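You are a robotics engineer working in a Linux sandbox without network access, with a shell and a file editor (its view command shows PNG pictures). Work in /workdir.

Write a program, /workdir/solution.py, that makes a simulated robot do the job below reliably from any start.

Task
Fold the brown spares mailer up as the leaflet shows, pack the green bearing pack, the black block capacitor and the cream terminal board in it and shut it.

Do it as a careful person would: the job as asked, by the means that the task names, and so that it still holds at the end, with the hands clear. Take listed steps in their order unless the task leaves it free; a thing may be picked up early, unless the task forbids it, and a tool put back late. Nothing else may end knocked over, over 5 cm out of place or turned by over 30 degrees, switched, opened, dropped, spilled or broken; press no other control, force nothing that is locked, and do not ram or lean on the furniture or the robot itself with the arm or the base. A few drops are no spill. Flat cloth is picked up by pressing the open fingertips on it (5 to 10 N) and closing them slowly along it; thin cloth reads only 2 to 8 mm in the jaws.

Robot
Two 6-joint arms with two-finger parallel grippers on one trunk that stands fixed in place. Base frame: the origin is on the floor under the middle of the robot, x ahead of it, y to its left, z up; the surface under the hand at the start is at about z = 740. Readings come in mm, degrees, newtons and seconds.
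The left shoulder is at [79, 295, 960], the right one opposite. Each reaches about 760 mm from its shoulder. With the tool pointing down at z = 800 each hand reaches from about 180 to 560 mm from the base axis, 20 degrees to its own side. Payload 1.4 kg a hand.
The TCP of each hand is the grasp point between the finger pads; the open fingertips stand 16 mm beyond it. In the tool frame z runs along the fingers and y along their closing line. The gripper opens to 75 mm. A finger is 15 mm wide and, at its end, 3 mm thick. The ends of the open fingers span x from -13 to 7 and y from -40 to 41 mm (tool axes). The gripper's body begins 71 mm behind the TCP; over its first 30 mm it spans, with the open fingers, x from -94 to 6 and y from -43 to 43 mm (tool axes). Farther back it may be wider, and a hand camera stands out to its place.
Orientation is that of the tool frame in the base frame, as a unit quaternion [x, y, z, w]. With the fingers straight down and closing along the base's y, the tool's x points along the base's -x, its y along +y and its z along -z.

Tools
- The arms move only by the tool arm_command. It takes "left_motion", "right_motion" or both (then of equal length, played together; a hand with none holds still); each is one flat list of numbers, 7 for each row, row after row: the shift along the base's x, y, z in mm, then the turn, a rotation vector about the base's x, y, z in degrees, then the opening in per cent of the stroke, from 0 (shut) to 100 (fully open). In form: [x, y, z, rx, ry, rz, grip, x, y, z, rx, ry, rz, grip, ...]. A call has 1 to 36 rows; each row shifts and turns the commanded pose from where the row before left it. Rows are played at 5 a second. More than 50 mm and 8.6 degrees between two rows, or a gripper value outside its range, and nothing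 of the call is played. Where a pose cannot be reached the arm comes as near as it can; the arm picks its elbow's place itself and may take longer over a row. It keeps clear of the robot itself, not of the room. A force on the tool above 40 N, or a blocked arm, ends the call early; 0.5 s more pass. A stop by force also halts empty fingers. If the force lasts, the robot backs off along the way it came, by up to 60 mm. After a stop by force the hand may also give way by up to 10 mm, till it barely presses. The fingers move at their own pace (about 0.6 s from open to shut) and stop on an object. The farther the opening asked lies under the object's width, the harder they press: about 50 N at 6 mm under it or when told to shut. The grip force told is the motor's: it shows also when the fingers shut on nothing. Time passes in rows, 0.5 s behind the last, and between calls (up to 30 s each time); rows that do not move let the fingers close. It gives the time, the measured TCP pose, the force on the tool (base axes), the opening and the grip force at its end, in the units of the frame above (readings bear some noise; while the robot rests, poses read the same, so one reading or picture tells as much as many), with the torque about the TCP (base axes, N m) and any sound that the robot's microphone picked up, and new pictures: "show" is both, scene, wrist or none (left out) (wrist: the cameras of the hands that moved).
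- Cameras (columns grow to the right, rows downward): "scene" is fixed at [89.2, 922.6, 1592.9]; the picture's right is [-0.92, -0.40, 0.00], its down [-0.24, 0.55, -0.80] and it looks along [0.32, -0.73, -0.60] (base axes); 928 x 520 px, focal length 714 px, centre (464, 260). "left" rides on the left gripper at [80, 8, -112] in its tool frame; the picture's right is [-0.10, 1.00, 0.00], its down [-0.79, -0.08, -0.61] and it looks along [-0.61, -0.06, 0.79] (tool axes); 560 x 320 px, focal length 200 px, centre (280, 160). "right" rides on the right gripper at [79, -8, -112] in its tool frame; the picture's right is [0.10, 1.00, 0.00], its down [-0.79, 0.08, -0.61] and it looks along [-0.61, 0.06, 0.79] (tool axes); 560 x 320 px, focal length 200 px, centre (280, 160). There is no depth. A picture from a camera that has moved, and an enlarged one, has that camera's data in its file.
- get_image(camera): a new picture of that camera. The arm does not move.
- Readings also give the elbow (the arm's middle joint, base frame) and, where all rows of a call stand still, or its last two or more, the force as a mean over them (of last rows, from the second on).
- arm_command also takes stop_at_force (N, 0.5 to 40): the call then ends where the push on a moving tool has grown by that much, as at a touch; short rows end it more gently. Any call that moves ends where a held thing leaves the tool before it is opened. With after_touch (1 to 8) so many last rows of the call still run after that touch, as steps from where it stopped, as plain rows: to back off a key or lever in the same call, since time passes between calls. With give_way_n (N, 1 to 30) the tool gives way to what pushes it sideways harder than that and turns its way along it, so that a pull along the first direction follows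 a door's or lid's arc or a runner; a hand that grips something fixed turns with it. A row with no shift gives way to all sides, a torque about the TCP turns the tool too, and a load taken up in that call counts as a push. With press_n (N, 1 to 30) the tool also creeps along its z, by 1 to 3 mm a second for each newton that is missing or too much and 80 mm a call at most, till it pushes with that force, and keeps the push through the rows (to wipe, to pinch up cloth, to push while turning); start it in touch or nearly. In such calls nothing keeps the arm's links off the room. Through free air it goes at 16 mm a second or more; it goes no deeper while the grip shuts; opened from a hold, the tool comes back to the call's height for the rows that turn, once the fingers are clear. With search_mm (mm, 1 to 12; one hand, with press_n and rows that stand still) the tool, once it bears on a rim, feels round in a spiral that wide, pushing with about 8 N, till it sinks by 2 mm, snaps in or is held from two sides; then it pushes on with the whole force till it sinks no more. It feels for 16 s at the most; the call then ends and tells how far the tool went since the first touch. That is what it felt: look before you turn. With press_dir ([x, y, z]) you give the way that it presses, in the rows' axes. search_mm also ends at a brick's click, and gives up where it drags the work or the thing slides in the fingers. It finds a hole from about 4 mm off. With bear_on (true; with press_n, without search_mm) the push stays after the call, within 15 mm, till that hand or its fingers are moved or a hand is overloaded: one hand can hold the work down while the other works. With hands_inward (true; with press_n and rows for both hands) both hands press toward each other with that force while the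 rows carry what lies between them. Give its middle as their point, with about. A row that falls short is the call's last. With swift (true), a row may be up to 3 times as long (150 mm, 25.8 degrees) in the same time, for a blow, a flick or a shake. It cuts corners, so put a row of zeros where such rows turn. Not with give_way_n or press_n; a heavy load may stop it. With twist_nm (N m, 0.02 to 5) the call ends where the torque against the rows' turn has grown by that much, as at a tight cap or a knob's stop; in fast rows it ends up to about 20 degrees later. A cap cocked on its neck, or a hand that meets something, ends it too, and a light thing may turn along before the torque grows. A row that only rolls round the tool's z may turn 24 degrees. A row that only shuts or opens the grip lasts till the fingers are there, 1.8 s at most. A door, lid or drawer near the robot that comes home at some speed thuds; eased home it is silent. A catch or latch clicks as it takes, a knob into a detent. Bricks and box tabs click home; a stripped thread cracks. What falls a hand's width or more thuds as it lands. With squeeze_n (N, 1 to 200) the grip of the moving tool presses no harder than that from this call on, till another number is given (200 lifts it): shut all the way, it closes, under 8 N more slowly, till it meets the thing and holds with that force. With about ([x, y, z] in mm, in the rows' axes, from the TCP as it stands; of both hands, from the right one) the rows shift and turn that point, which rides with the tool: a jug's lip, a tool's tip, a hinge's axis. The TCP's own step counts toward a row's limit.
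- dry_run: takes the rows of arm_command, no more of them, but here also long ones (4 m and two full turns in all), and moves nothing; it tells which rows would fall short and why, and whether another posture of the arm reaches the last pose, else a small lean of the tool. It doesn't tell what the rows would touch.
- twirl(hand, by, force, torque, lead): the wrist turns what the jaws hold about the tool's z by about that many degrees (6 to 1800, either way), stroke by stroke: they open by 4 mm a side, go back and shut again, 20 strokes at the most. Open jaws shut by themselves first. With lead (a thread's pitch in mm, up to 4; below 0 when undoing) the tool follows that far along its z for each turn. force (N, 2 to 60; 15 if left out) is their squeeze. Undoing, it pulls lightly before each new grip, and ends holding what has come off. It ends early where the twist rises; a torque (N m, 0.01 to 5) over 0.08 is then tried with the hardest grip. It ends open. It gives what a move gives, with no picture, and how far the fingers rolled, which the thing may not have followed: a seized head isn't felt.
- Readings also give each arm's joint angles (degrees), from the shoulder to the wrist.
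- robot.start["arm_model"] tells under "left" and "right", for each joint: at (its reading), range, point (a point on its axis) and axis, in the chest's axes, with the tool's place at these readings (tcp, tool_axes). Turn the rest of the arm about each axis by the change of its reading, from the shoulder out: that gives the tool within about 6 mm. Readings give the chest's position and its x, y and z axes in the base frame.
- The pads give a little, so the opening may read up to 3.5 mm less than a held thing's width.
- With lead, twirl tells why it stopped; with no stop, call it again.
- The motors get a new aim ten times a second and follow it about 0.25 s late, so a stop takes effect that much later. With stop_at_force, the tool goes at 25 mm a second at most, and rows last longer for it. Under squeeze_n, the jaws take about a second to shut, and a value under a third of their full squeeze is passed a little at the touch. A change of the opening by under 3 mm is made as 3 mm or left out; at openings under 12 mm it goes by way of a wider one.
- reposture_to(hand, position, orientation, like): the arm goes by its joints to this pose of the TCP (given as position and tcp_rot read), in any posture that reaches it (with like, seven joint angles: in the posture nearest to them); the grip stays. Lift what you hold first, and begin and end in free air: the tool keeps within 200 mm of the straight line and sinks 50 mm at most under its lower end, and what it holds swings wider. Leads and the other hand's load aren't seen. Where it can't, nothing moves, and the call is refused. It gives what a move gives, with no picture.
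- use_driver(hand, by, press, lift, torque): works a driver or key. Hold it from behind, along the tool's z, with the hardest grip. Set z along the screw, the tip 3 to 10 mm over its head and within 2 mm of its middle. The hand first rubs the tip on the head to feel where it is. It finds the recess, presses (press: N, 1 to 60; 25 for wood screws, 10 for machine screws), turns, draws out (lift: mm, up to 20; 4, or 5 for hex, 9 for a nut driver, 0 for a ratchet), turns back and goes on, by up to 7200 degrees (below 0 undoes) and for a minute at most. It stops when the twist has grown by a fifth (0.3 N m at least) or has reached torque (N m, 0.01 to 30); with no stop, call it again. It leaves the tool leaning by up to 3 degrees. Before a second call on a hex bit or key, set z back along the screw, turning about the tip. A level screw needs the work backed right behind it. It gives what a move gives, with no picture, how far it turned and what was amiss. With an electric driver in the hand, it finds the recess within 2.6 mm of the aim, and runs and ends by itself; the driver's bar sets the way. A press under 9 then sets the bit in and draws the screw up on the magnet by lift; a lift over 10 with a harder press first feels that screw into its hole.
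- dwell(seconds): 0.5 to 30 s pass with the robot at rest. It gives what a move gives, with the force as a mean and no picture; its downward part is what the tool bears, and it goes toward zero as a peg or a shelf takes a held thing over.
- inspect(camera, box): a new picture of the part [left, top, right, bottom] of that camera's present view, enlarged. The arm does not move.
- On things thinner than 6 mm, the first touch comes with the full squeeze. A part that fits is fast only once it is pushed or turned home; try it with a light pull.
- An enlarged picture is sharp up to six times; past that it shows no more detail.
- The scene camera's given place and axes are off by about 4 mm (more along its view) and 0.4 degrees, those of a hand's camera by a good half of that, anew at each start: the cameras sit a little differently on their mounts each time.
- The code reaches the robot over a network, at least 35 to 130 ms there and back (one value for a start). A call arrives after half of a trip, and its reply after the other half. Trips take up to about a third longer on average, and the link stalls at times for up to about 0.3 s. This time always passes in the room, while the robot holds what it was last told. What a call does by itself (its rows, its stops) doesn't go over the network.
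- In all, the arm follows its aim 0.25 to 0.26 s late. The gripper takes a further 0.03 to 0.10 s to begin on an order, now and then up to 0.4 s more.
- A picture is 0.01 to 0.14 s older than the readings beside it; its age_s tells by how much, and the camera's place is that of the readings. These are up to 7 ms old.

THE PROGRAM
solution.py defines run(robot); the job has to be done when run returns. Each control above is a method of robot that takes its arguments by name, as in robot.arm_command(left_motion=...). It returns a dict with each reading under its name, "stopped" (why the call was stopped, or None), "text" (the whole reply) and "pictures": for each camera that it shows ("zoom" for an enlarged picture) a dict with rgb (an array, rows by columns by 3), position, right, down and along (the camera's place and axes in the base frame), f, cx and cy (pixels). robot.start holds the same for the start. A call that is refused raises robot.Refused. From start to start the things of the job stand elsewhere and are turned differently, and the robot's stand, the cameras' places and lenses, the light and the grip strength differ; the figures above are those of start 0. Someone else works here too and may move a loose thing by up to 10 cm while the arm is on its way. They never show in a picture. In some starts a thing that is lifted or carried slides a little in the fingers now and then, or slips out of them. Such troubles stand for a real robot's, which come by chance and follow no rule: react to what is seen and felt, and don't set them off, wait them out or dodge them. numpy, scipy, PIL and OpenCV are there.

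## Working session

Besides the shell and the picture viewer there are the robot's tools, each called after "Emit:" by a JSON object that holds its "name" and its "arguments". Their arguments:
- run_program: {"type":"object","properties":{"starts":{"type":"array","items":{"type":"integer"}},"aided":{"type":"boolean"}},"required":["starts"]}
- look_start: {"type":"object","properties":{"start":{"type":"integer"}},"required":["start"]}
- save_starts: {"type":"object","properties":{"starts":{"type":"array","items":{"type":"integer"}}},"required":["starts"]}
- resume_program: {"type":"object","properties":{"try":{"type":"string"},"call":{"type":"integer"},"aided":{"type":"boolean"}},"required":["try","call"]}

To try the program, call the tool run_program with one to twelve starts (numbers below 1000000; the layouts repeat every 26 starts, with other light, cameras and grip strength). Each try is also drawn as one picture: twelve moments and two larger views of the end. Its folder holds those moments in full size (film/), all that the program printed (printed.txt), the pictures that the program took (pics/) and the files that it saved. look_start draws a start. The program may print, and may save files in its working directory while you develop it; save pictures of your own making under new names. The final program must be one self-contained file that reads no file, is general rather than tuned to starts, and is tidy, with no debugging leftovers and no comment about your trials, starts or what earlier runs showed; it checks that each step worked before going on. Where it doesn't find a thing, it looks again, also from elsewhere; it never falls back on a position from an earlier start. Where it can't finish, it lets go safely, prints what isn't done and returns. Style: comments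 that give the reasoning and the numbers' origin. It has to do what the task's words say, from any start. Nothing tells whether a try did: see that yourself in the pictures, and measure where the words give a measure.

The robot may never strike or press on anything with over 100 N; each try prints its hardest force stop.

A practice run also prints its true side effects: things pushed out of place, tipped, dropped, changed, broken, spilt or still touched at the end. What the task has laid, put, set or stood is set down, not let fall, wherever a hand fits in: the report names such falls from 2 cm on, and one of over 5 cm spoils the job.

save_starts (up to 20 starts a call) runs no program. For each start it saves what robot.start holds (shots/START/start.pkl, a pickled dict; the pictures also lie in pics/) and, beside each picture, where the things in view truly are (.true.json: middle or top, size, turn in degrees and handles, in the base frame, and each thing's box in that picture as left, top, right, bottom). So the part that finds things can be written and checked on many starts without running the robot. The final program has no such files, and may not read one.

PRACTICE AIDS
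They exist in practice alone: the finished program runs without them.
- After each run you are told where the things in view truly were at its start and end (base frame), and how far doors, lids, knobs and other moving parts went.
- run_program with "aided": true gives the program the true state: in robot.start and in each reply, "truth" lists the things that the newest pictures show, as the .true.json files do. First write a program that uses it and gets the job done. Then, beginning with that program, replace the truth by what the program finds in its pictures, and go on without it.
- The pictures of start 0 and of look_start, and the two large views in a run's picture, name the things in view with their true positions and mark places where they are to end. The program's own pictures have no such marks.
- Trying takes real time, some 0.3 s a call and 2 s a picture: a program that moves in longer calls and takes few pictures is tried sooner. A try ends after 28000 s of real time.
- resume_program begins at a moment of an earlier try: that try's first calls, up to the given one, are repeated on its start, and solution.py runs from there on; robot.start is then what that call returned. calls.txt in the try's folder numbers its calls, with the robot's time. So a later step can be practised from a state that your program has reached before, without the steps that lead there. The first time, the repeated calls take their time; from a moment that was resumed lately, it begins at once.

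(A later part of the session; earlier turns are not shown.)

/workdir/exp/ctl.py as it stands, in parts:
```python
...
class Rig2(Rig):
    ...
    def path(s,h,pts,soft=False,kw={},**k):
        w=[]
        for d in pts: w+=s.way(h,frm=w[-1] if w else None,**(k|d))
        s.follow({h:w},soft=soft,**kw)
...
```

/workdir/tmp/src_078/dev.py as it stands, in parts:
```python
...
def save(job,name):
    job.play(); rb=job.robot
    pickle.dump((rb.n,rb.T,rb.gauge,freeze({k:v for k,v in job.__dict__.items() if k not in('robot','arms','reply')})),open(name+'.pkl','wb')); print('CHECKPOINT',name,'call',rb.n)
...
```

```bash
cd /workdir && ls runs/078_start124/pics/*.png | xargs -n1 basename | tr '\n' ' '; cat runs/078_start124/pics/494_zoom.json; grep -n "^def \|^class " solution.py | tr '\n' ';' | cut -c1-6000
```

```text
000_left.png 000_right.png 000_scene.png 002_scene.png 003_zoom.png 004_left.png 004_right.png 005_left.png 005_right.png 007_left.png 007_right.png 008_left.png 008_right.png 010_left.png 010_right.png 012_left.png 012_right.png 013_left.png 013_right.png 015_left.png 015_right.png 016_left.png 016_right.png 018_left.png 018_right.png 020_left.png 020_right.png 022_left.png 022_right.png 023_left.png 023_right.png 025_zoom.png 028_zoom.png 030_scene.png 031_right.png 032_left.png 035_zoom.png 047_zoom.png 051_zoom.png 064_zoom.png 068_zoom.png 080_zoom.png 082_scene.png 083_right.png 084_left.png 093_scene.png 094_right.png 095_left.png 102_scene.png 103_right.png 104_left.png 121_zoom.png 122_zoom.png 123_zoom.png 138_zoom.png 139_zoom.png 140_zoom.png 153_zoom.png 154_zoom.png 155_zoom.png 171_zoom.png 172_zoom.png 173_zoom.png 184_zoom.png 185_zoom.png 186_zoom.png 193_zoom.png 194_zoom.png 195_zoom.png 196_scene.png 197_right.png 198_left.png 213_zoom.png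 214_zoom.png 215_zoom.png 227_zoom.png 228_zoom.png 229_zoom.png 236_zoom.png 237_zoom.png 238_zoom.png 244_zoom.png 245_zoom.png 246_zoom.png 258_zoom.png 259_zoom.png 260_zoom.png 274_zoom.png 275_zoom.png 276_zoom.png 292_zoom.png 293_zoom.png 294_zoom.png 318_zoom.png 319_zoom.png 320_zoom.png 331_zoom.png 332_zoom.png 333_zoom.png 349_zoom.png 350_zoom.png 351_zoom.png 356_zoom.png 357_zoom.png 358_zoom.png 360_zoom.png 375_zoom.png 377_zoom.png 378_zoom.png 379_zoom.png 381_zoom.png 392_zoom.png 394_zoom.png 407_zoom.png 409_zoom.png 410_zoom.png 411_zoom.png 413_zoom.png 427_zoom.png 429_zoom.png 430_zoom.png 431_zoom.png 439_zoom.png 440_zoom.png 441_zoom.png 452_zoom.png 453_zoom.png 454_zoom.png 463_zoom.png 464_zoom.png 465_zoom.png 494_zoom.png 495_zoom.png 496_zoom.png {"position": [-116.9, 1230.6, 1886.9], "right": [-0.9299, -0.3677, 0.0], "down": [-0.2353, 0.595, -0.7685], "along": [0.2826, -0.7146, -0.6399], "f": 2427.8, "cx": 552.4, "cy": 305.9, "age_s": 0.096}31:class Stuck(Exception):;35:def unit(v):;39:def cos(angle):;43:def sin(angle):;47:def wrap(angle, period=360):;51:def heading(angle):;56:def turn(axis, angle):;63:def rotvec(matrix):;67:def spin(vector):;71:def attitude(along, camera):;79:def camera_axes(picture):;107:def fingers(gap, margin=0):;112:class OutOfReach(Stuck):;116:class Stopped(Stuck):;120:def lowest(axes):;125:class Arm:;378:class Rig:;472:def die_cut():;511:class Frame:;529:class Mailer:;555:def corners(size, x=0, y=0, z=0):;560:class Part:;574:def the_parts():;590:class View:;645:def table_grid(step, xs=(100, 800), ys=(-560, 600), z=TABLE):;655:def lineage(name):;659:def die_cut_samples():;677:def depths(axes, origins, view, pixels):;687:class Edges:;742:def fit(box, views, place, creases, reaches=(12, 8, 6, 4, 3, 2, 2)):;797:def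 cover(box, views):;809:def agreement(box, views):;823:def doubtful(box, views):;835:def locate(box, views, worked, free):;867:def flat_candidates(views, count=3):;886:def part_evidence(part, view, grid, step):;895:def disc(radius):;899:def part_candidates(part, views, count=3):;918:def slopes(image):;926:def part_template(part, view, place, yaw, level, half=56):;942:def match_part(part, views, guess, floor, reach=20, half=56):;974:def turned_round(view, centre, yaw, floor):;983:class Table:;1017:def on_sheet(places):;1034:def sight_blank(view, guesses):;1046:def adjust_arm(arm, shots):;1064:class Watch(Rig):;1238:class Dropped(Stuck):;1242:def grip_pose(centre, floor, bearing, lean):;1251:def across_length(part):;1256:class Handler(Watch):;1551:def pushes():;1566:class Placer(Handler):;1676:class Folder(Placer):;1852:class WallFolder(Folder):;2004:class SideJaws:;2051:class SideFolder(WallFolder):;2192:class LidFrame(Frame):;2206:class Job(SideFolder):;2409:def run(robot):;
```

```bash
cd /workdir && cat > tmp/v30.py <<'E'
import glob,os,re,sys,json
from PIL import Image,ImageDraw
runs=sorted(glob.glob(f'runs/{sys.argv[1]}_start*'))
W,H=400,230
im=Image.new('RGB',(W*4,H*6))
for i,r in enumerate(runs):
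    ns=sorted(int(os.path.basename(p)[:3]) for p in glob.glob(r+'/pics/*_zoom.png'))
    groups=[]
    for n in ns:
        if groups and n==groups[-1][-1]+1: groups[-1].append(n)
        else: groups.append([n])
    singles=[k for k,g in enumerate(groups) if len(g)==1]
    g=groups[singles[-1]+1]
    last=groups[-1]
    for j,n in enumerate((g[int(sys.argv[2])],last[int(sys.argv[3])])):
        p=Image.open(f'{r}/pics/{n:03d}_zoom.png').convert('RGB'); p.thumbnail((W,H))
        ImageDraw.Draw(p).text((4,4),f'{r[-3:]} #{n}',fill=(255,255,0))
        im.paste(p,(((i%2)*2+j)*W,(i//2)*H))
im.save('tmp/m.png')
E
python3 tmp/v30.py 078 1 2
```

```text
(no output)
```

View /workdir/tmp/m.png

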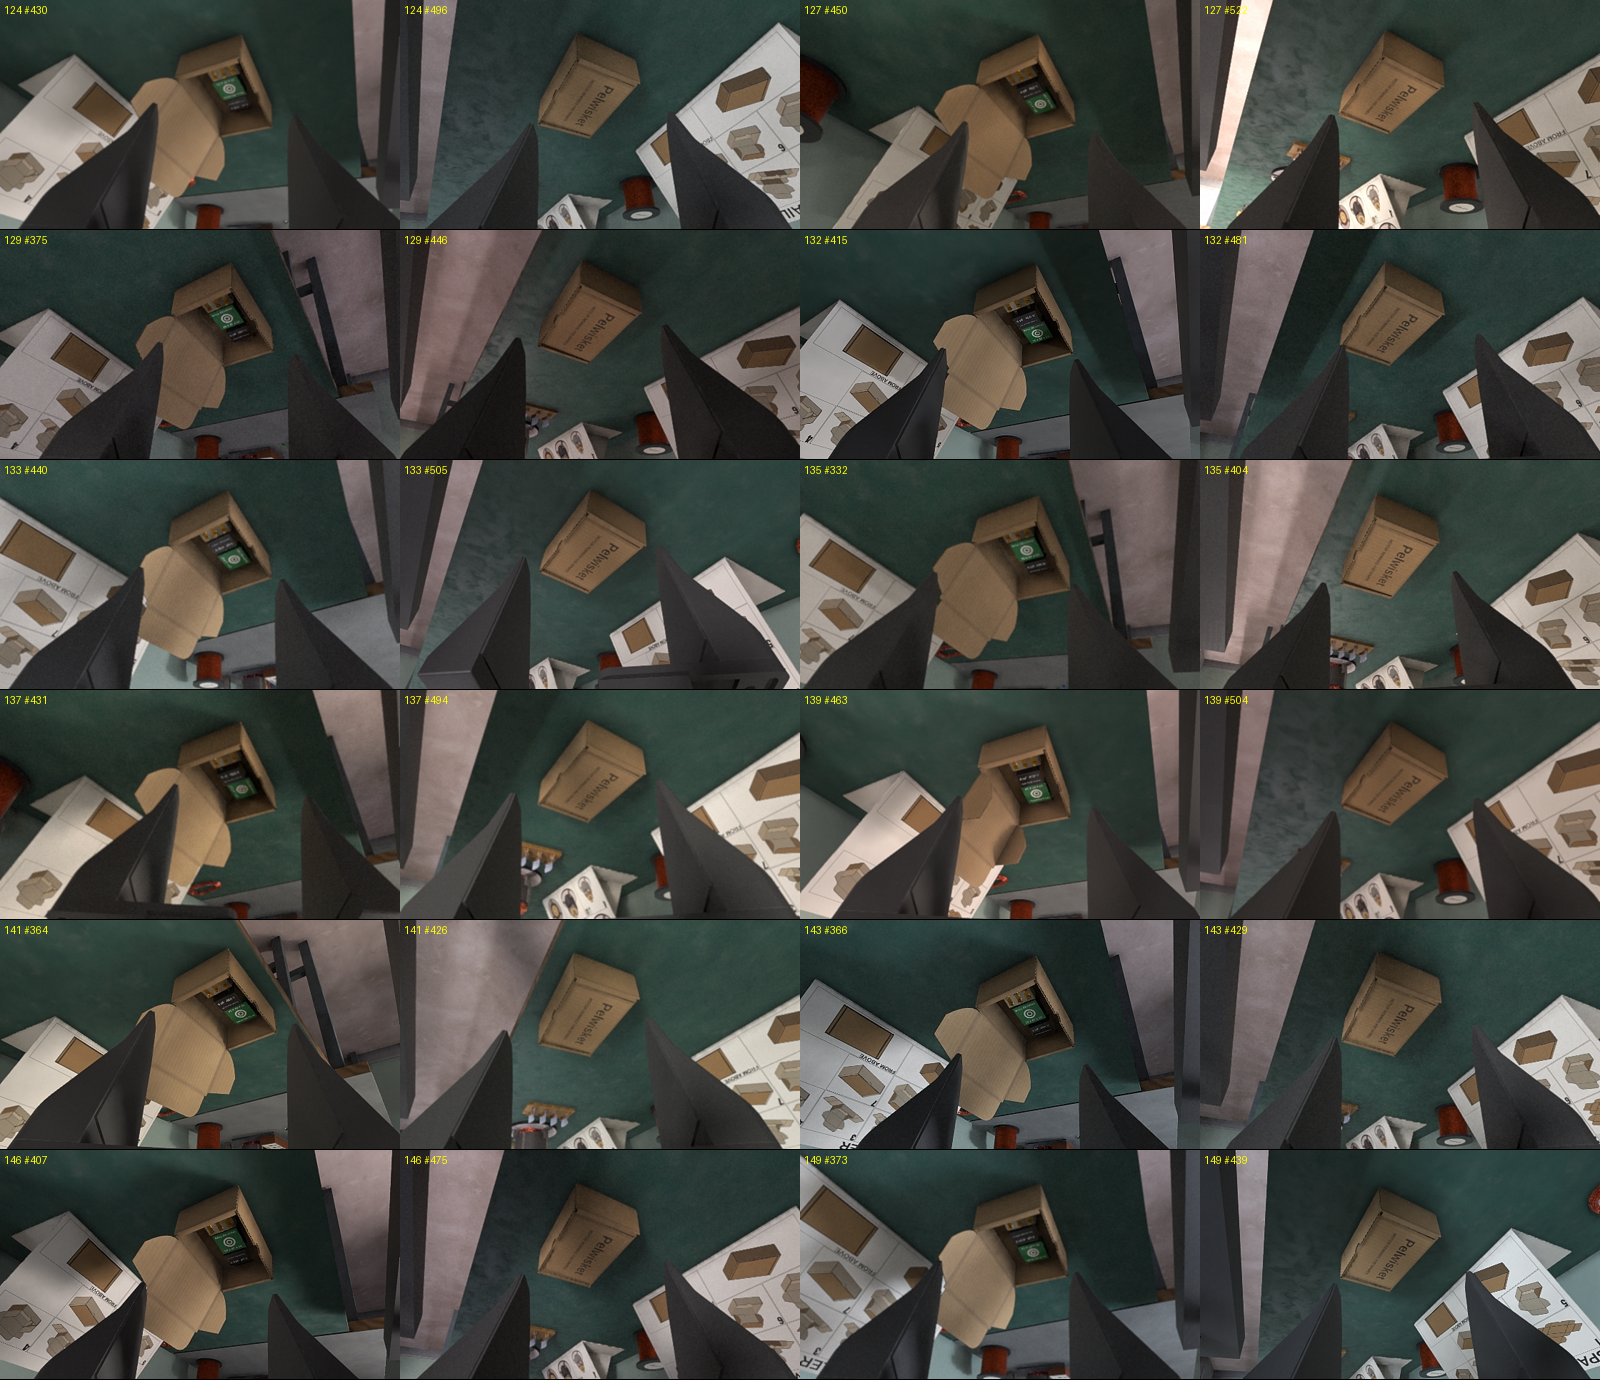

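```bash
cd /workdir; cmp solution.py runs/078_start124/solution.py && echo same; for s in 129 132 149; do echo == $s; awk '{print $4,$5,$6,$7,$8,$9}' runs/078_start$s/calls.txt | sort | uniq -c; done; for r in runs/077_start85 runs/077_start87 runs/077_start118; do echo == $r; grep -n -i -B3 -A2 "force" $r/log.txt | cut -c1-220 | head -40; done
```

```text
same
== 129
    295 arm_command     
     11 dwell     
     13 get_image     
     78 inspect     
      4 reposture_to     
== 132
    307 arm_command     
     11 dwell     
     28 get_image     
     87 inspect     
      6 reposture_to     
== 149
    286 arm_command     
     11 dwell     
     19 get_image     
     75 inspect     
      4 reposture_to     
== runs/077_start85
28-   flat 615 [411.4  47.2] -55.07712736075431
29-[flat] c40 t129 box(412,47,-55,tilt0) 
30-   push right (190+52j) 15 0 -> 357 37 -89
31:  !! 45 stopped in row 21 (right hand): the force on the tool passed its limit at 40 N (the readings are from after the stop); the commanded pose is now the measured one
32:TROUBLE Stopped('stopped in row 21 (right hand): the force on the tool passed its limit at 40 N (the readings are from after the stop); the commanded pose is now the measured one')
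33-   flat 585 [403.8  43.3] -58.35766585949705
34-[flat] c53 t149 box(404,43,-58,tilt0) 
--
41-== set_out done, cpu 59
42-CHECKPOINT placed call 65
43-== <function run.<locals>.<lambda> at 0x7f3a07bf0360> done, cpu 0
44:lean 0 force 18.0 landed 5.7 0.5
45-slid 4 -5.7 0.6
46-gap 74.1 miss [ 3.3 -1.5  2.7]
--
49-[look FW] c81 t203 box(382,3,-87,tilt0) 
50-      share 0.99 (383,4,-87) FW15 BW-0 lid0 | d(0.6,0.8,-0.3) 
51-CHECKPOINT prised call 81
52:lean 25 force 16.1 landed 7.7 -1.0
53-slid 3 -2.9 -0.6
54-gap 72.9 miss [ 4.6 -2.5  6. ]
--
98-      r tip [ 55.2 -35.3  21.3] miss [-1.3  2.1  0.7] F [-2.1  0.4  0.2] dq [ 0.2 -0.1  0.1 -1.2  0.4  0.7] gap 0.0
99-[look RFE RBE] c169 t401 box(413,-1,-90,tilt0) RFE86
100-      share 0.85 (413,1,-90) RFE85 RBE86 FW82 BW69 lid1 | d(0.3,2.2,0.1) FW+4
101:lean 20 force 18.0 landed 5.5 0.3
102-slid 4 -1.7 1.0
103-gap 73.2 miss [1.9 3.1 3. ]
--
111-      l tip [ 55.  -35.4  22.6] miss [-1.1  2.2 -0.6] F [-1.8  0.1 -0.3] dq [ 0.2  0.  -0.1 -0.6  0.6  0.5] gap 0.0
112-[look LFE LBE] c197 t464 box(417,5,-92,tilt0) LFE84
113-      share 0.92 (417,7,-92) LFE87 LBE88 FW82 BW70 lid-1 | d(0.3,1.8,-0.2) FW+4 LFE+3 LBE+3
114:lean 20 force 18.0 landed 6.1 0.3
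115-slid 5 -2.0 0.6
116-gap 73.2 miss [ 3.9 -3.   3. ]
== runs/077_start87
31-   flat 554 [340.5 -24.1] -109.23791025350538
32-[flat] c55 t160 box(339,-24,-109,tilt0) 
33-   push left (125.8+182j) 35 70 -> 353 -11 -93
34:  !! 57 stopped in row 6 (left hand): the force on the tool passed its limit at 40 N (the readings are from after the stop); the commanded pose is now the measured one
35:TROUBLE Stopped('stopped in row 6 (left hand): the force on the tool passed its limit at 40 N (the readings are from after the stop); the commanded pose is now the measured one')
36-   flat 523 [340.3 -24. ] -109.20808045183797
37-[flat] c65 t176 box(339,-24,-109,tilt0) 
--
44-== set_out done, cpu 61
45-CHECKPOINT placed call 81
46-== <function run.<locals>.<lambda> at 0x7f3a90d70360> done, cpu 0
47:lean 0 force 18.0 landed 6.0 0.5
48-slid 4 -5.8 0.7
49-gap 73.6 miss [ 2.1 -1.9  1.3]
--
52-[look FW] c97 t240 box(353,-13,-88,tilt0) 
53-      share 0.99 (355,-13,-88) FW15 BW-1 lid1 | d(2.2,-0.4,-0.0) 
54-CHECKPOINT prised call 97
55:lean 25 force 16.4 landed 6.4 -0.6
56-slid 3 -5.9 -0.3
57-gap 73.4 miss [ 5.3 -2.5  4.3]
--
97-      r tip [ 55.3 -32.7  24.6] miss [-1.4 -0.5 -2.6] F [-3.1  0.4 -0.6] dq [ 0.4  0.2  0.4 -1.3  0.9  0.6] gap 0.0
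98-[look RFE RBE] c181 t412 box(406,-15,-94,tilt0) RFE84
99-      share 0.86 (408,-15,-94) RFE75 RBE87 FW83 BW71 lid-1 | d(1.9,0.4,0.1) FW+5 RFE-9 LLW+4
100:lean 20 force 18.0 landed 6.6 0.8
101-slid 3 -1.9 0.9
102-gap 73.2 miss [2.5 3.9 1.3]
--
110-      l tip [ 53.1 -35.5  24.1] miss [ 0.8  2.3 -2.1] F [-0.8  0.6 -0. ] dq [-0.1  0.2  0.2 -1.2  0.6  0.5] gap 0.0
111-[look LFE LBE] c209 t478 box(410,-10,-97,tilt0) LFE86
112-      share 0.89 (411,-11,-96) LFE89 LBE88 FW83 BW70 lid-2 | d(1.2,-0.9,0.8) FW+5 tuck+4 RFE-5 LFE+3 LBE+3
113:lean 20 force 18.0 landed 5.9 0.2
114-slid 3 -2.5 0.1
115-gap 73.7 miss [ 4.6 -2.   2.4]
--
121-CHECKPOINT retry223 call 223
122-[look ] c230 t522 box(416,-2,-91,tilt0) FW88
123-      share 0.86 (418,-1,-91) FW89 BW74 lid-3 | d(1.5,0.5,0.4) lid-3 RFE+3 LOW-3 LIW+3
124:lean 20 force 20.0 landed 5.8 0.2
== runs/077_start118
41-== set_out done, cpu 59
42-CHECKPOINT placed call 55
43-== <function run.<locals>.<lambda> at 0x7f81429b4360> done, cpu 0
44:lean 0 force 18.0 landed 8.6 -5.5
45-slid 2 -5.0 -0.9
46-gap 73.7 miss [-0.6 -2.8  2.3]
--
49-[look FW] c69 t185 box(387,-7,-85,tilt0) 
50-      share 0.92 (388,-8,-86) FW20 BW0 lid0 | d(0.2,-0.7,-0.6) FW+3
51-CHECKPOINT prised call 69
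52:lean 30 force 14.0 landed 6.8 0.4
53-slid 4 -3.6 0.8
54-gap 73.1 miss [ 5.1 -1.6  3.1]
--
91-      r tip [ 53.4 -36.5  21.3] miss [0.5 3.3 0.7] F [-0.8  0.4 -0.2] dq [-0.1 -0.4  0.2 -0.9  0.7  0.6] gap 0.0
92-[look RFE RBE] c147 t347 box(413,-11,-86,tilt0) RFE87
93-      share 0.85 (413,-11,-86) RFE82 RBE87 FW82 BW69 lid-4 | d(-0.4,0.2,-0.3) FW+4 RFE-6 LFE-4 LIW+3
94:lean 20 force 18.0 landed 5.9 0.9
95-slid 4 -2.9 0.9
96-gap 73.2 miss [1.3 3.  1.1]
--
104-      l tip [ 54.6 -35.6  23.3] miss [-0.7  2.4 -1.3] F [-1.7  0.3  0. ] dq [ 0.1  0.3 -0.1 -0.9  0.6  0.7] gap 0.0
105-[look LFE LBE] c177 t412 box(414,-4,-88,tilt0) LFE86
106-      share 0.90 (415,-6,-88) LFE83 LBE86 FW81 BW71 lid-6 | d(0.4,-1.5,0.0) FW+4 RFE-7 LFE-3 LLW-3
107:lean 20 force 18.0 landed 5.4 1.1
108-slid 4 -4.0 1.1
109-gap 72.9 miss [ 1.7 -3.6  1. ]
--
116-[under] c204 t459 box(418,-12,-86,tilt0) FW87
117-      l tip [209.4 -12.5   5. ] miss [-13.4  -1.1   2.2] F [-11.6   3.6  -7. ] dq [ 2.   0.5 -1.   0.2 -1.1  0.8] gap 0.0
118-TROUBLE Stopped('the fingertip did not get under the inner wall')
119:  !! 205 stopped in row 2 (right hand): the force on the tool passed its limit at 40 N (the readings are from after the stop); the commanded pose is now the measured one
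120-[look LOW] c212 t467 box(427,-26,-88,tilt0) BW77 LIW9 LWT3
121-      share 0.93 (427,-27,-88) LOW-2 FW87 BW78 lid-7 | d(-0.2,-0.9,-0.2) lid-3 RFE-4 LOW-4
```

```bash
cd /workdir && sed -n 1,470p solution.py
```

```text
"""Fold the spares mailer as its leaflet shows, pack the three parts and shut it.

Units are mm, degrees and newtons. The mailer's own frame has its origin on the table under the
middle of the base panel, x to the right, y toward the lid and z up.
"""
import copy
import re
from contextlib import suppress
from itertools import product

import cv2
import numpy as np
from scipy.optimize import least_squares, lsq_linear
from scipy.spatial.transform import Rotation

X, Y, Z = np.eye(3)
TABLE = 740.0
CARD = 3.0

# Hues as (log red/green, log green/blue), less the table's, which takes out a camera's colour cast,
# and how far pixels of that hue scatter about it.
BARE = (0.02, 0), (0.22, 0.11)
BROWN = (0.51, 0.17), (0.2, 0.17)
GREEN = (-0.3, 0.3), (0.4, 0.2)
PALE_GREEN = (0, 0.14), (0.22, 0.1)
GREY = (0.32, -0.08), (0.2, 0.11)
CREAM = (0.35, 0.05), (0.16, 0.1)
BRASS = (0.55, 0.65), (0.25, 0.45)


class Stuck(Exception):
    """A step can't be completed."""


def unit(v):
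    return np.asarray(v, float) / np.linalg.norm(v)


def cos(angle):
    return np.cos(np.radians(angle))


def sin(angle):
    return np.sin(np.radians(angle))


def wrap(angle, period=360):
    return (angle + period / 2) % period - period / 2


def heading(angle):
    """A way in the table's plane as a complex number, as places in that plane often are here."""
    return np.exp(1j * np.radians(angle))


def turn(axis, angle):
    """Matrix of a turn about a unit axis."""
    x, y, z = axis
    cross = np.array([[0, -z, y], [z, 0, -x], [-y, x, 0]])
    return np.eye(3) + sin(angle) * cross + (1 - cos(angle)) * cross @ cross


def rotvec(matrix):
    return Rotation.from_matrix(matrix).as_rotvec(degrees=True)


def spin(vector):
    return Rotation.from_rotvec(vector, degrees=True).as_matrix()


def attitude(along, camera):
    """Tool axes with the fingers pointing `along` and the camera's side (the fingers' straight
    edge, tool x) as near to `camera` as that allows."""
    z = unit(along)
    y = unit(np.cross(z, camera))
    return np.column_stack([np.cross(y, z), y, z])


def camera_axes(picture):
    given = np.column_stack([picture["right"], picture["down"], picture["along"]])
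    return Rotation.from_matrix(given).as_matrix()

# ------------------------------------------------------------------------------------- the arms

JOINTS = [0, 1, 3, 4, 5, 6]     # the readings list a seventh joint, which is fixed
TIP = np.array([0, 0, 16.0])    # the fingertips' middle, from the TCP
OPEN = 75.0
LANDING = 18        # mm/s; the bare table is hard, so the fingertips meet it slowly
# Each joint is a spring toward its aim, in N m per radian, and lags by its friction, in degrees
# when it moves down or up its range. Both were identified from aims against readings.
STIFFNESS = np.array([80, 80, 80, 10, 10, 10.0])
FRICTION = np.array([[-0.45, -1.65, -0.75, -1.1, -0.8, -0.8], [0.45, 1.15, 0.85, 0.8, 0.8, 0.8]])
# What the motors' readings don't show, identified with the hand cameras: a link trails its motor by
# the gear's play, and sags by so many degrees for each 100 mm of lever that the hand's weight has.
PLAY = np.array([0.15, 0.05, 0.04, 0.09, 0.08, 0.07])
SAG = np.array([0, 0.12, 0.13, 0.39, 0.70, 0.27])
HAND_MIDDLE = np.array([-35, 0, -95.0])
# A finger's outline in the tool's axes, from its tip: its back edge (its straight edge is at x = 5),
# its thickness and z. Measured on pictures, like the gripper's body and the camera's cube.
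FINGER = [(-8, 2.5, 0), (-33, 7, -31), (-61, 18, -59), (-95, 23, -69), (-95, 23, -80)]
BODY = np.array([(x, y, z) for x in (-97, 4) for y in (-43, 43) for z in (-117, -87)])
CAMERA = np.array([(x, y, z) for x in (70, 96) for y in (-20, 20) for z in (-147, -121)])
WRIST = np.array([(x, y, z) for x in (-75, -15) for y in (-30, 30) for z in range(-260, -116, 24)])
STAND = (190, 886)      # the front and the top of the plate that carries the arms, with room for the joints' lag


def fingers(gap, margin=0):
    return [np.array([(x, side * y, z + margin) for back, thick, z in FINGER for x in (back - margin, 5 + margin)
                      for y in (gap / 2 - margin, gap / 2 + thick + margin)]) for side in (-1, 1)]


class OutOfReach(Stuck):
    """No posture of the arm gives a pose that was asked for."""


class Stopped(Stuck):
    """A move ended before its goal."""


def lowest(axes):
    """How far the lowest corner of the shut fingertips lies below their middle."""
    return -min(axes[2] @ [x, y, 0] for x in (-8, 5) for y in (-2.5, 2.5))


class Arm:
    """One arm: its kinematics, its calibration and the rows that it has yet to play.

    All poses are those of the fingertips' middle. The joints are soft, so a pose is turned into
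    joint angles, the lag of friction and the give under a wanted push are added to these, and the
    pose that this gives is what the robot is told.
    """

    def __init__(self, start, name):
        self.name = name
        self.side = 1 if name == "right" else -1
        model = start["arm_model"][name]
        chest = np.array([0, 0, round(start["chest position"][2], -1)])
        self.at = np.array(model["at"])[JOINTS]
        self.low, self.high = np.array(model["range"])[JOINTS].T + [[1], [-1]]
        self.points = np.array(model["point"])[JOINTS] + chest
        self.axes = np.array([unit(model["axis"][j]) for j in JOINTS])
        self.tcp = np.array(model["tcp"]) + chest
        self.tool = Rotation.from_matrix(np.array(model["tool_axes"]).T).as_matrix()
        self.offset = np.zeros(6)       # true joint angles less their readings
        self.shift = np.zeros(3)        # true place of the arm's foot less the model's
        self.tilt = np.zeros(2)         # true turn of the foot about x and y
        self.mount = np.zeros(6)        # true place and turn of the camera, in its own axes
        self.friction = FRICTION.copy()
        self.gap, self.heading = OPEN, np.zeros(6)
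        self.source = None      # the pose in which it took up the part that it holds
        self.read(start)
        self.restart()
        (p, axes, _), picture = self.chain(self.told, TIP), start["pictures"][name]
        self.lens = axes.T @ (picture["position"] - p), axes.T @ camera_axes(picture)

    def restart(self):
        """Take the measured posture as the commanded one."""
        self.sent, self.heading = self.told, np.zeros(6)
        self.cancel()

    def cancel(self):
        """Drop the queued rows."""
        self.aim, self.wanted, self.push, self.rows = self.sent, self.q, np.zeros(6), []

    def read(self, reply):
        """Joint angles are told to 0.1 degree; the TCP's position (0.1 mm) sharpens them."""
        q = np.array(reply[self.name + "_joint angles"])[JOINTS]
        p, _, jacobian = self.chain(q)
        system = np.vstack([np.eye(6) / 0.04, np.radians(jacobian[:3]) / 0.1])
        miss = np.r_[np.zeros(6), (reply[self.name + "_position"] - p) / 0.1]
        self.told = q + np.linalg.lstsq(system, miss, rcond=None)[0]
        self.q = self.told - PLAY * self.heading
        self.opening = reply[self.name + "_finger_gap"]

    def joints(self, q):
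        """A point and the direction of each joint's axis, and the turn and shift of the last link."""
        axes, origin = np.eye(3), np.zeros(3)
        pivots, lines = [], []
        for pivot, axis, angle in zip(self.points, self.axes, q - self.at):
            pivots.append(axes @ pivot + origin)
            lines.append(axes @ axis)
            axes = axes @ turn(axis, angle)
            origin = pivots[-1] - axes @ pivot
        return np.array(pivots), np.array(lines), axes, origin

    def chain(self, q, point=np.zeros(3)):
        """Position, axes and Jacobian of a point of the tool in the robot's own model."""
        pivots, lines, axes, origin = self.joints(q)
        p = axes @ (self.tcp + self.tool @ point) + origin
        return p, axes @ self.tool, np.vstack([np.cross(lines, p - pivots).T, lines.T])

    def true_chain(self, q):
        """The fingertips' position, axes and Jacobian with all the arm's errors allowed for."""
        lever = -self.chain(q, HAND_MIDDLE)[2][2]
        p, axes, jacobian = self.chain(q + self.offset + SAG * lever / 100, TIP)
        foot, tilt = self.points[0], turn(X, self.tilt[0]) @ turn(Y, self.tilt[1])
        return foot + self.shift + tilt @ (p - foot), tilt @ axes, jacobian

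    def pose(self, q=None):
        """Where the fingertips truly are in this posture (the present one if none)."""
        return self.true_chain(self.q if q is None else q)[:2]

    def camera(self, q=None):
        """The true place and axes of this hand's camera."""
        (p, axes), (place, lens) = self.pose(q), self.lens
        return p + axes @ (place + lens @ self.mount[:3]), axes @ lens @ spin(self.mount[3:])

    def hand(self):
        """The fingers and the gripper's body as they stand now, each by its corners."""
        p, axes = self.pose()
        return [p + solid @ axes.T for solid in (*fingers(self.opening, 1.5), BODY, WRIST)]

    def links(self):
        """The rest of the arm, as rods 70 mm thick that cover it in pictures. The forearm starts
        14 degrees off the line between its joints, and one motor stands 45 mm out of the wrist."""
        (_, shoulder, elbow, wrist, motor, flange), lines, *_ = self.joints(self.q + self.offset)
        bend = wrist + turn(lines[2], 14) @ (elbow - wrist)
        ball = 35 * np.array([unit(way) for way in np.mgrid[-1:2, -1:2, -1:2].reshape(3, -1).T if way.any()])
        return [np.vstack([a + ball, b + ball]) + self.shift for a, b in (
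            (shoulder, elbow), (elbow, bend), (bend, wrist), (wrist, flange), (motor, motor - 45 * lines[4]))]

    def solve(self, p, axes, q=None, spare=2, lax=12):
        """The posture in which the fingertips truly have this pose, or None. Every joint keeps some
        degrees to spare for friction and pushing; to that end the hand may lean by `lax` degrees."""
        if q is None:
            out = p - self.points[0]
            q = np.array([np.degrees(np.arctan2(out[1], out[0])), 30, 90, 45, 90, 0.0])
        low, high, weight = self.low + spare, self.high - spare, np.repeat([1, 25], 3)
        low[2] = 26 + spare     # the elbow is straight at 14 degrees, and can't be steered near there
        for count in range(30):
            here, now, jacobian = self.true_chain(q)
            miss = np.r_[p - here, np.radians(rotvec(axes @ now.T))]
            system = np.vstack([jacobian * weight[:, None], (1 + count / 2) * np.eye(6)]) * np.pi / 180
            bounds = np.clip([low - q, high - q], [[-25], [-24]], [[24], [25]])
            step = lsq_linear(system, np.r_[weight * miss, np.zeros(6)], bounds, "bvls").x
            if np.abs(step).max() < 0.02:
                break
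            q = q + step
        return q if np.linalg.norm(miss[:3]) < 1 and np.degrees(np.linalg.norm(miss[3:])) < lax else None

    def reaches(self, p, axes, spare=4):
        """Whether the hand takes just this pose with ease, and is clear of the robot's stand in it."""
        hand = p + np.vstack([BODY, CAMERA, WRIST]) @ axes.T
        if (hand[:, [0, 2]] < STAND).all(1).any():
            return False
        return self.solve(p, axes, spare=spare, lax=0.5) is not None

    def give(self, q, push):
        """How far the aim must lead the joints for a force and moment (N mm) at the fingertips."""
        jacobian = self.chain(q + self.offset, TIP)[2]
        return np.degrees(jacobian.T @ push / 1000 / STIFFNESS)

    def firmest(self):
        """The hardest push down in the posture last queued. Where the joints trail their aims by
        13 degrees in all, the robot stops the arm as blocked; a quarter less is safe."""
        return 9.8 / np.linalg.norm(self.give(self.wanted, np.r_[Z, 0, 0, 0]))

    def digs(self, p, axes, way):
        """How much the arm's give lowers fingertips that are dragged this way along the table, for
        each mm that the same force would press them down. Near 1 they jam."""
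        q = self.solve(p, axes)
        down = self.chain(q + self.offset, TIP)[2][2]
        return (down @ self.give(q, np.r_[way, 0, 0, 0])) / (down @ self.give(q, np.r_[Z, 0, 0, 0]))

    def step(self, q, push):
        """Queue one posture; a joint that moves is led by its friction."""
        change = q - self.wanted
        moves = np.abs(change) > np.where(np.sign(change) == self.heading, 0, 0.15)
        self.heading = np.where(moves, np.sign(change), self.heading)
        self.wanted = np.where(moves, q, self.wanted)
        lag = np.where(self.heading > 0, self.friction[1], self.friction[0]) * (self.heading != 0)
        self.push = push
        self.command(self.wanted + lag + self.give(q, push))

    def split(self, first, last, gap):
        """The rows from one aim to the next, within a row's limits of 50 mm and 8.6 degrees."""
        (p0, axes0, _), (p1, axes1, _) = self.chain(first), self.chain(last)
        size = max(np.linalg.norm(p1 - p0) / 46, np.linalg.norm(rotvec(axes1 @ axes0.T)) / 8)
        return [(between, gap) for between in np.linspace(first, last, int(size) + 2)[1:]]

    def command(self, aim):
        aim = np.clip(aim, self.low, self.high)
        self.rows += self.split(self.aim, aim, self.gap)
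        self.aim = aim

    def motion(self, count):
        """The next rows in the robot's form: shifts and turns from the last commanded pose."""
        flat = []
        for aim, gap in self.wait(count - len(self.rows)).rows[:count]:
            (p0, axes0, _), (p1, axes1, _) = self.chain(self.sent), self.chain(aim)
            flat += [*(p1 - p0), *rotvec(axes1 @ axes0.T), np.clip(gap / OPEN, 0, 1) * 100]
            self.sent = aim
        return [float(v) for v in flat]

    def resume(self):
        """Lead from the measured posture back to the queued rows."""
        self.sent = self.told
        self.rows[:1] = self.split(self.told, *(self.rows or [(self.aim, self.gap)])[0])

    def to(self, p=None, axes=None, gap=None, push=(0, 0, 0), speed=120, by=0):
        """Queue a straight move to a pose (or `by` a shift), ending with that push."""
        p0, axes0 = self.pose(self.wanted)
        p = (p0 if p is None else p) + by
        twist = np.zeros(3) if axes is None else rotvec(axes @ axes0.T)
        push0, push = self.push, np.r_[push, 0, 0, 0][:6]
        self.gap = self.gap if gap is None else gap
        count = 1 + int(max(np.linalg.norm(p - p0) * 5 / speed, np.linalg.norm(twist) / 7,
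                            np.linalg.norm((push - push0)[:3]) / 4))
        for part in np.arange(1, count + 1) / count:
            q = self.solve(p0 + (p - p0) * part, spin(twist * part) @ axes0, self.wanted)
            if q is None:
                raise OutOfReach(f"the {self.name} hand can't reach {np.round(p)}")
            self.step(q, push0 + (push - push0) * part)
        return self

    def swing(self, p, axes, gap=None):
        """Queue a move by the joints, for free air: it never runs into a joint's limit."""
        goal = self.solve(p, axes)
        if goal is None:
            raise OutOfReach(f"the {self.name} hand can't reach {np.round(p)}")
        return self.posture(goal, gap)

    def posture(self, goal, gap=None):
        """Queue a move to these joint angles that doesn't dip on its way."""
        self.gap = self.gap if gap is None else gap
        (p0, axes0), (p, axes) = self.pose(self.wanted), self.pose(np.array(goal))
        count = 1 + int(max(np.linalg.norm(p - p0) / 40, np.linalg.norm(rotvec(axes @ axes0.T)) / 7,
                            np.abs(goal - self.wanted).max() / 9))
        for q, height in zip(np.linspace(self.wanted, goal, count + 1)[1:],
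                             np.linspace(p0[2], p[2], count + 1)[1:]):
            here, now = self.pose(q)
            raised = self.solve(np.r_[here[:2], height], now, q) if here[2] < height - 3 else None
            self.step(q if raised is None else raised, np.zeros(6))
        return self

    def back(self, distance, gap=None):
        """Queue a move back along the fingers."""
        return self.to(by=-distance * self.pose(self.wanted)[1][:, 2], gap=gap)

    def wait(self, rows=1, gap=None):
        self.gap = self.gap if gap is None else gap
        self.rows += [(self.aim, self.gap)] * rows
        return self

    def across(self):
        """How far the fingertips, as last queued, are beyond the line 60 mm short of the middle."""
        return self.side * self.pose(self.wanted)[0][1] + 60

    def miss(self):
        return self.pose(self.wanted)[0] - self.pose()[0]

    def learn_friction(self):
        """At the end of a move in free air a joint's lag is its friction."""
        for joint in np.flatnonzero(self.heading):
            way = self.heading[joint]
            lag = way * np.clip(way * (self.aim[joint] - self.q[joint]), 0.1, 2.8)
            self.friction[int(way > 0), joint] += 0.3 * (lag - self.friction[int(way > 0), joint])

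    def correct(self):
        """Queue a nudge against what the fingertips miss. The shoulder and elbow stick most, so
        the lighter joints take the larger share; each one that moves is led by its friction."""
        give = self.give(self.wanted, self.push)
        lag = self.aim - self.q - give
        jacobian = np.radians(self.chain(self.q + self.offset, TIP)[2][:3])
        share = np.array([1, 0.25, 0.5, 1, 1, 0.3])
        shared = jacobian * share
        step = 0.5 * (self.wanted - self.q)
        step += share * np.linalg.solve(shared.T @ shared + 0.05 * np.eye(6),
                                        shared.T @ (self.miss() - jacobian @ step))
        moves = np.abs(step) * np.linalg.norm(jacobian, axis=0) > 0.35
        lead = np.where(step > 0, self.friction[1], self.friction[0])
        loaded = (np.sign(step) == np.sign(lag)) & (np.abs(lag) > 0.8 * np.abs(lead))
        self.heading = np.where(moves, np.sign(step), self.heading)
        self.command(np.where(moves, self.q + step + np.where(loaded, lag, 0.85 * lead) + give,
                              self.aim))


class Rig:
    """Both arms, and the calls that play their queued rows."""

    def __init__(self, robot):
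        self.robot = robot
        self.left, self.right = Arm(robot.start, "left"), Arm(robot.start, "right")
        self.arms = (self.left, self.right)
        self.reply = robot.start
        self.clicks = 0
        self.astray = False     # whether a commanded pose may differ from the one that was sent

    def other(self, arm):
        return self.left if arm is self.right else self.right

    def take(self, reply):
        self.reply = reply
        self.clicks += sum(line.count("click") for line in reply["text"].splitlines() if "heard" in line)
        for arm in self.arms:
            arm.read(reply)
        return reply

    def meet(self):
        """Let the arm with fewer queued rows wait for the other."""
        count = max(len(arm.rows) for arm in self.arms)
        for arm in self.arms:
            arm.wait(count - len(arm.rows))

    def play(self, **options):
        """Play the queued rows of both arms together, 36 to a call.

        Card that slides between the open jaws counts as a held thing lost. Such a stop drops
        the commanded poses of both arms, so they are taken up again and the rest is played.
        A row that falls short ends the call too; a few degrees are no reason to give up the rest.
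        """
        while busy := [arm for arm in self.arms if arm.rows]:
            count = min(36, max(len(arm.rows) for arm in busy))
            motions = {arm.name + "_motion": arm.motion(count) for arm in busy}
            stop = self.take(self.robot.arm_command(**motions, **options))["stopped"]
            short = re.findall(r"row (\d+):.*?short by ([\d.]+) mm and ([\d.]+) degrees", self.reply["text"])
            self.astray |= bool(stop or short)
            if stop and "left the tool" not in stop:
                for arm in self.arms:
                    arm.restart()
                raise Stopped(stop)
            if stop:
                row = re.search(r"row (\d+)", stop)
                for arm in self.arms:
                    del arm.rows[:int(row[1]) - 1 if row else count]
                    arm.resume()
                continue
            played, way, angle = np.array(short or [(count, 0, 0)], float).max(0)
            for arm in busy:
                arm.sent = arm.rows[int(played) - 1][0]
                del arm.rows[:int(played)]
            if way > 2 or angle > 7:
                for arm in self.arms:
                    arm.cancel()
                raise Stopped("an arm fell short of its pose")

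    def regain(self, posture):
        """After a stop, go to a posture by the robot's own planner: that sets the commanded poses
        anew. Where it finds no way, the measured poses stand in for them till the next time."""
        with suppress(self.robot.Refused):
            for arm in sorted(self.arms, key=Arm.across, reverse=True) if self.astray else ():
                p, axes, _ = arm.chain(np.array(posture))
                self.take(self.robot.reposture_to(
                    hand=arm.name, position=p.tolist(), like=np.insert(posture, 2, 0).tolist(),
                    orientation=Rotation.from_matrix(axes).as_quat().tolist()))
                arm.sent, arm.heading = np.array(posture, float), np.zeros(6)
                arm.cancel()
            self.astray = False

    def settle(self, arm, within=1.5, tries=3):
        """Play the rows and bring this hand, which is in free air, to where it is wanted."""
        self.play()
        arm.learn_friction()
        for _ in range(tries):
            if np.linalg.norm(arm.miss()) < within:
                break
            arm.correct()
            self.play()


# ----------------------------------------------------------------------------------- the mailer

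# The die-cut, measured on pictures of the flat blank. Creases, from the middle of the base:
WALL, EAR, OUTER, TOP, INNER, LID, WING, TUCK = 56.5, 85.0, 88.4, 146.3, 153.1, 114.5, 77.0, 224.0
EAR_END, INNER_END = 137.3, 209.0
INSIDE = 80.0       # from the middle to a finished side wall
CENTROID = 47j      # of its area
LUGS = 9.0          # how far they stand out of the capacitor
SIDES = {1: "right ", -1: "left "}
```

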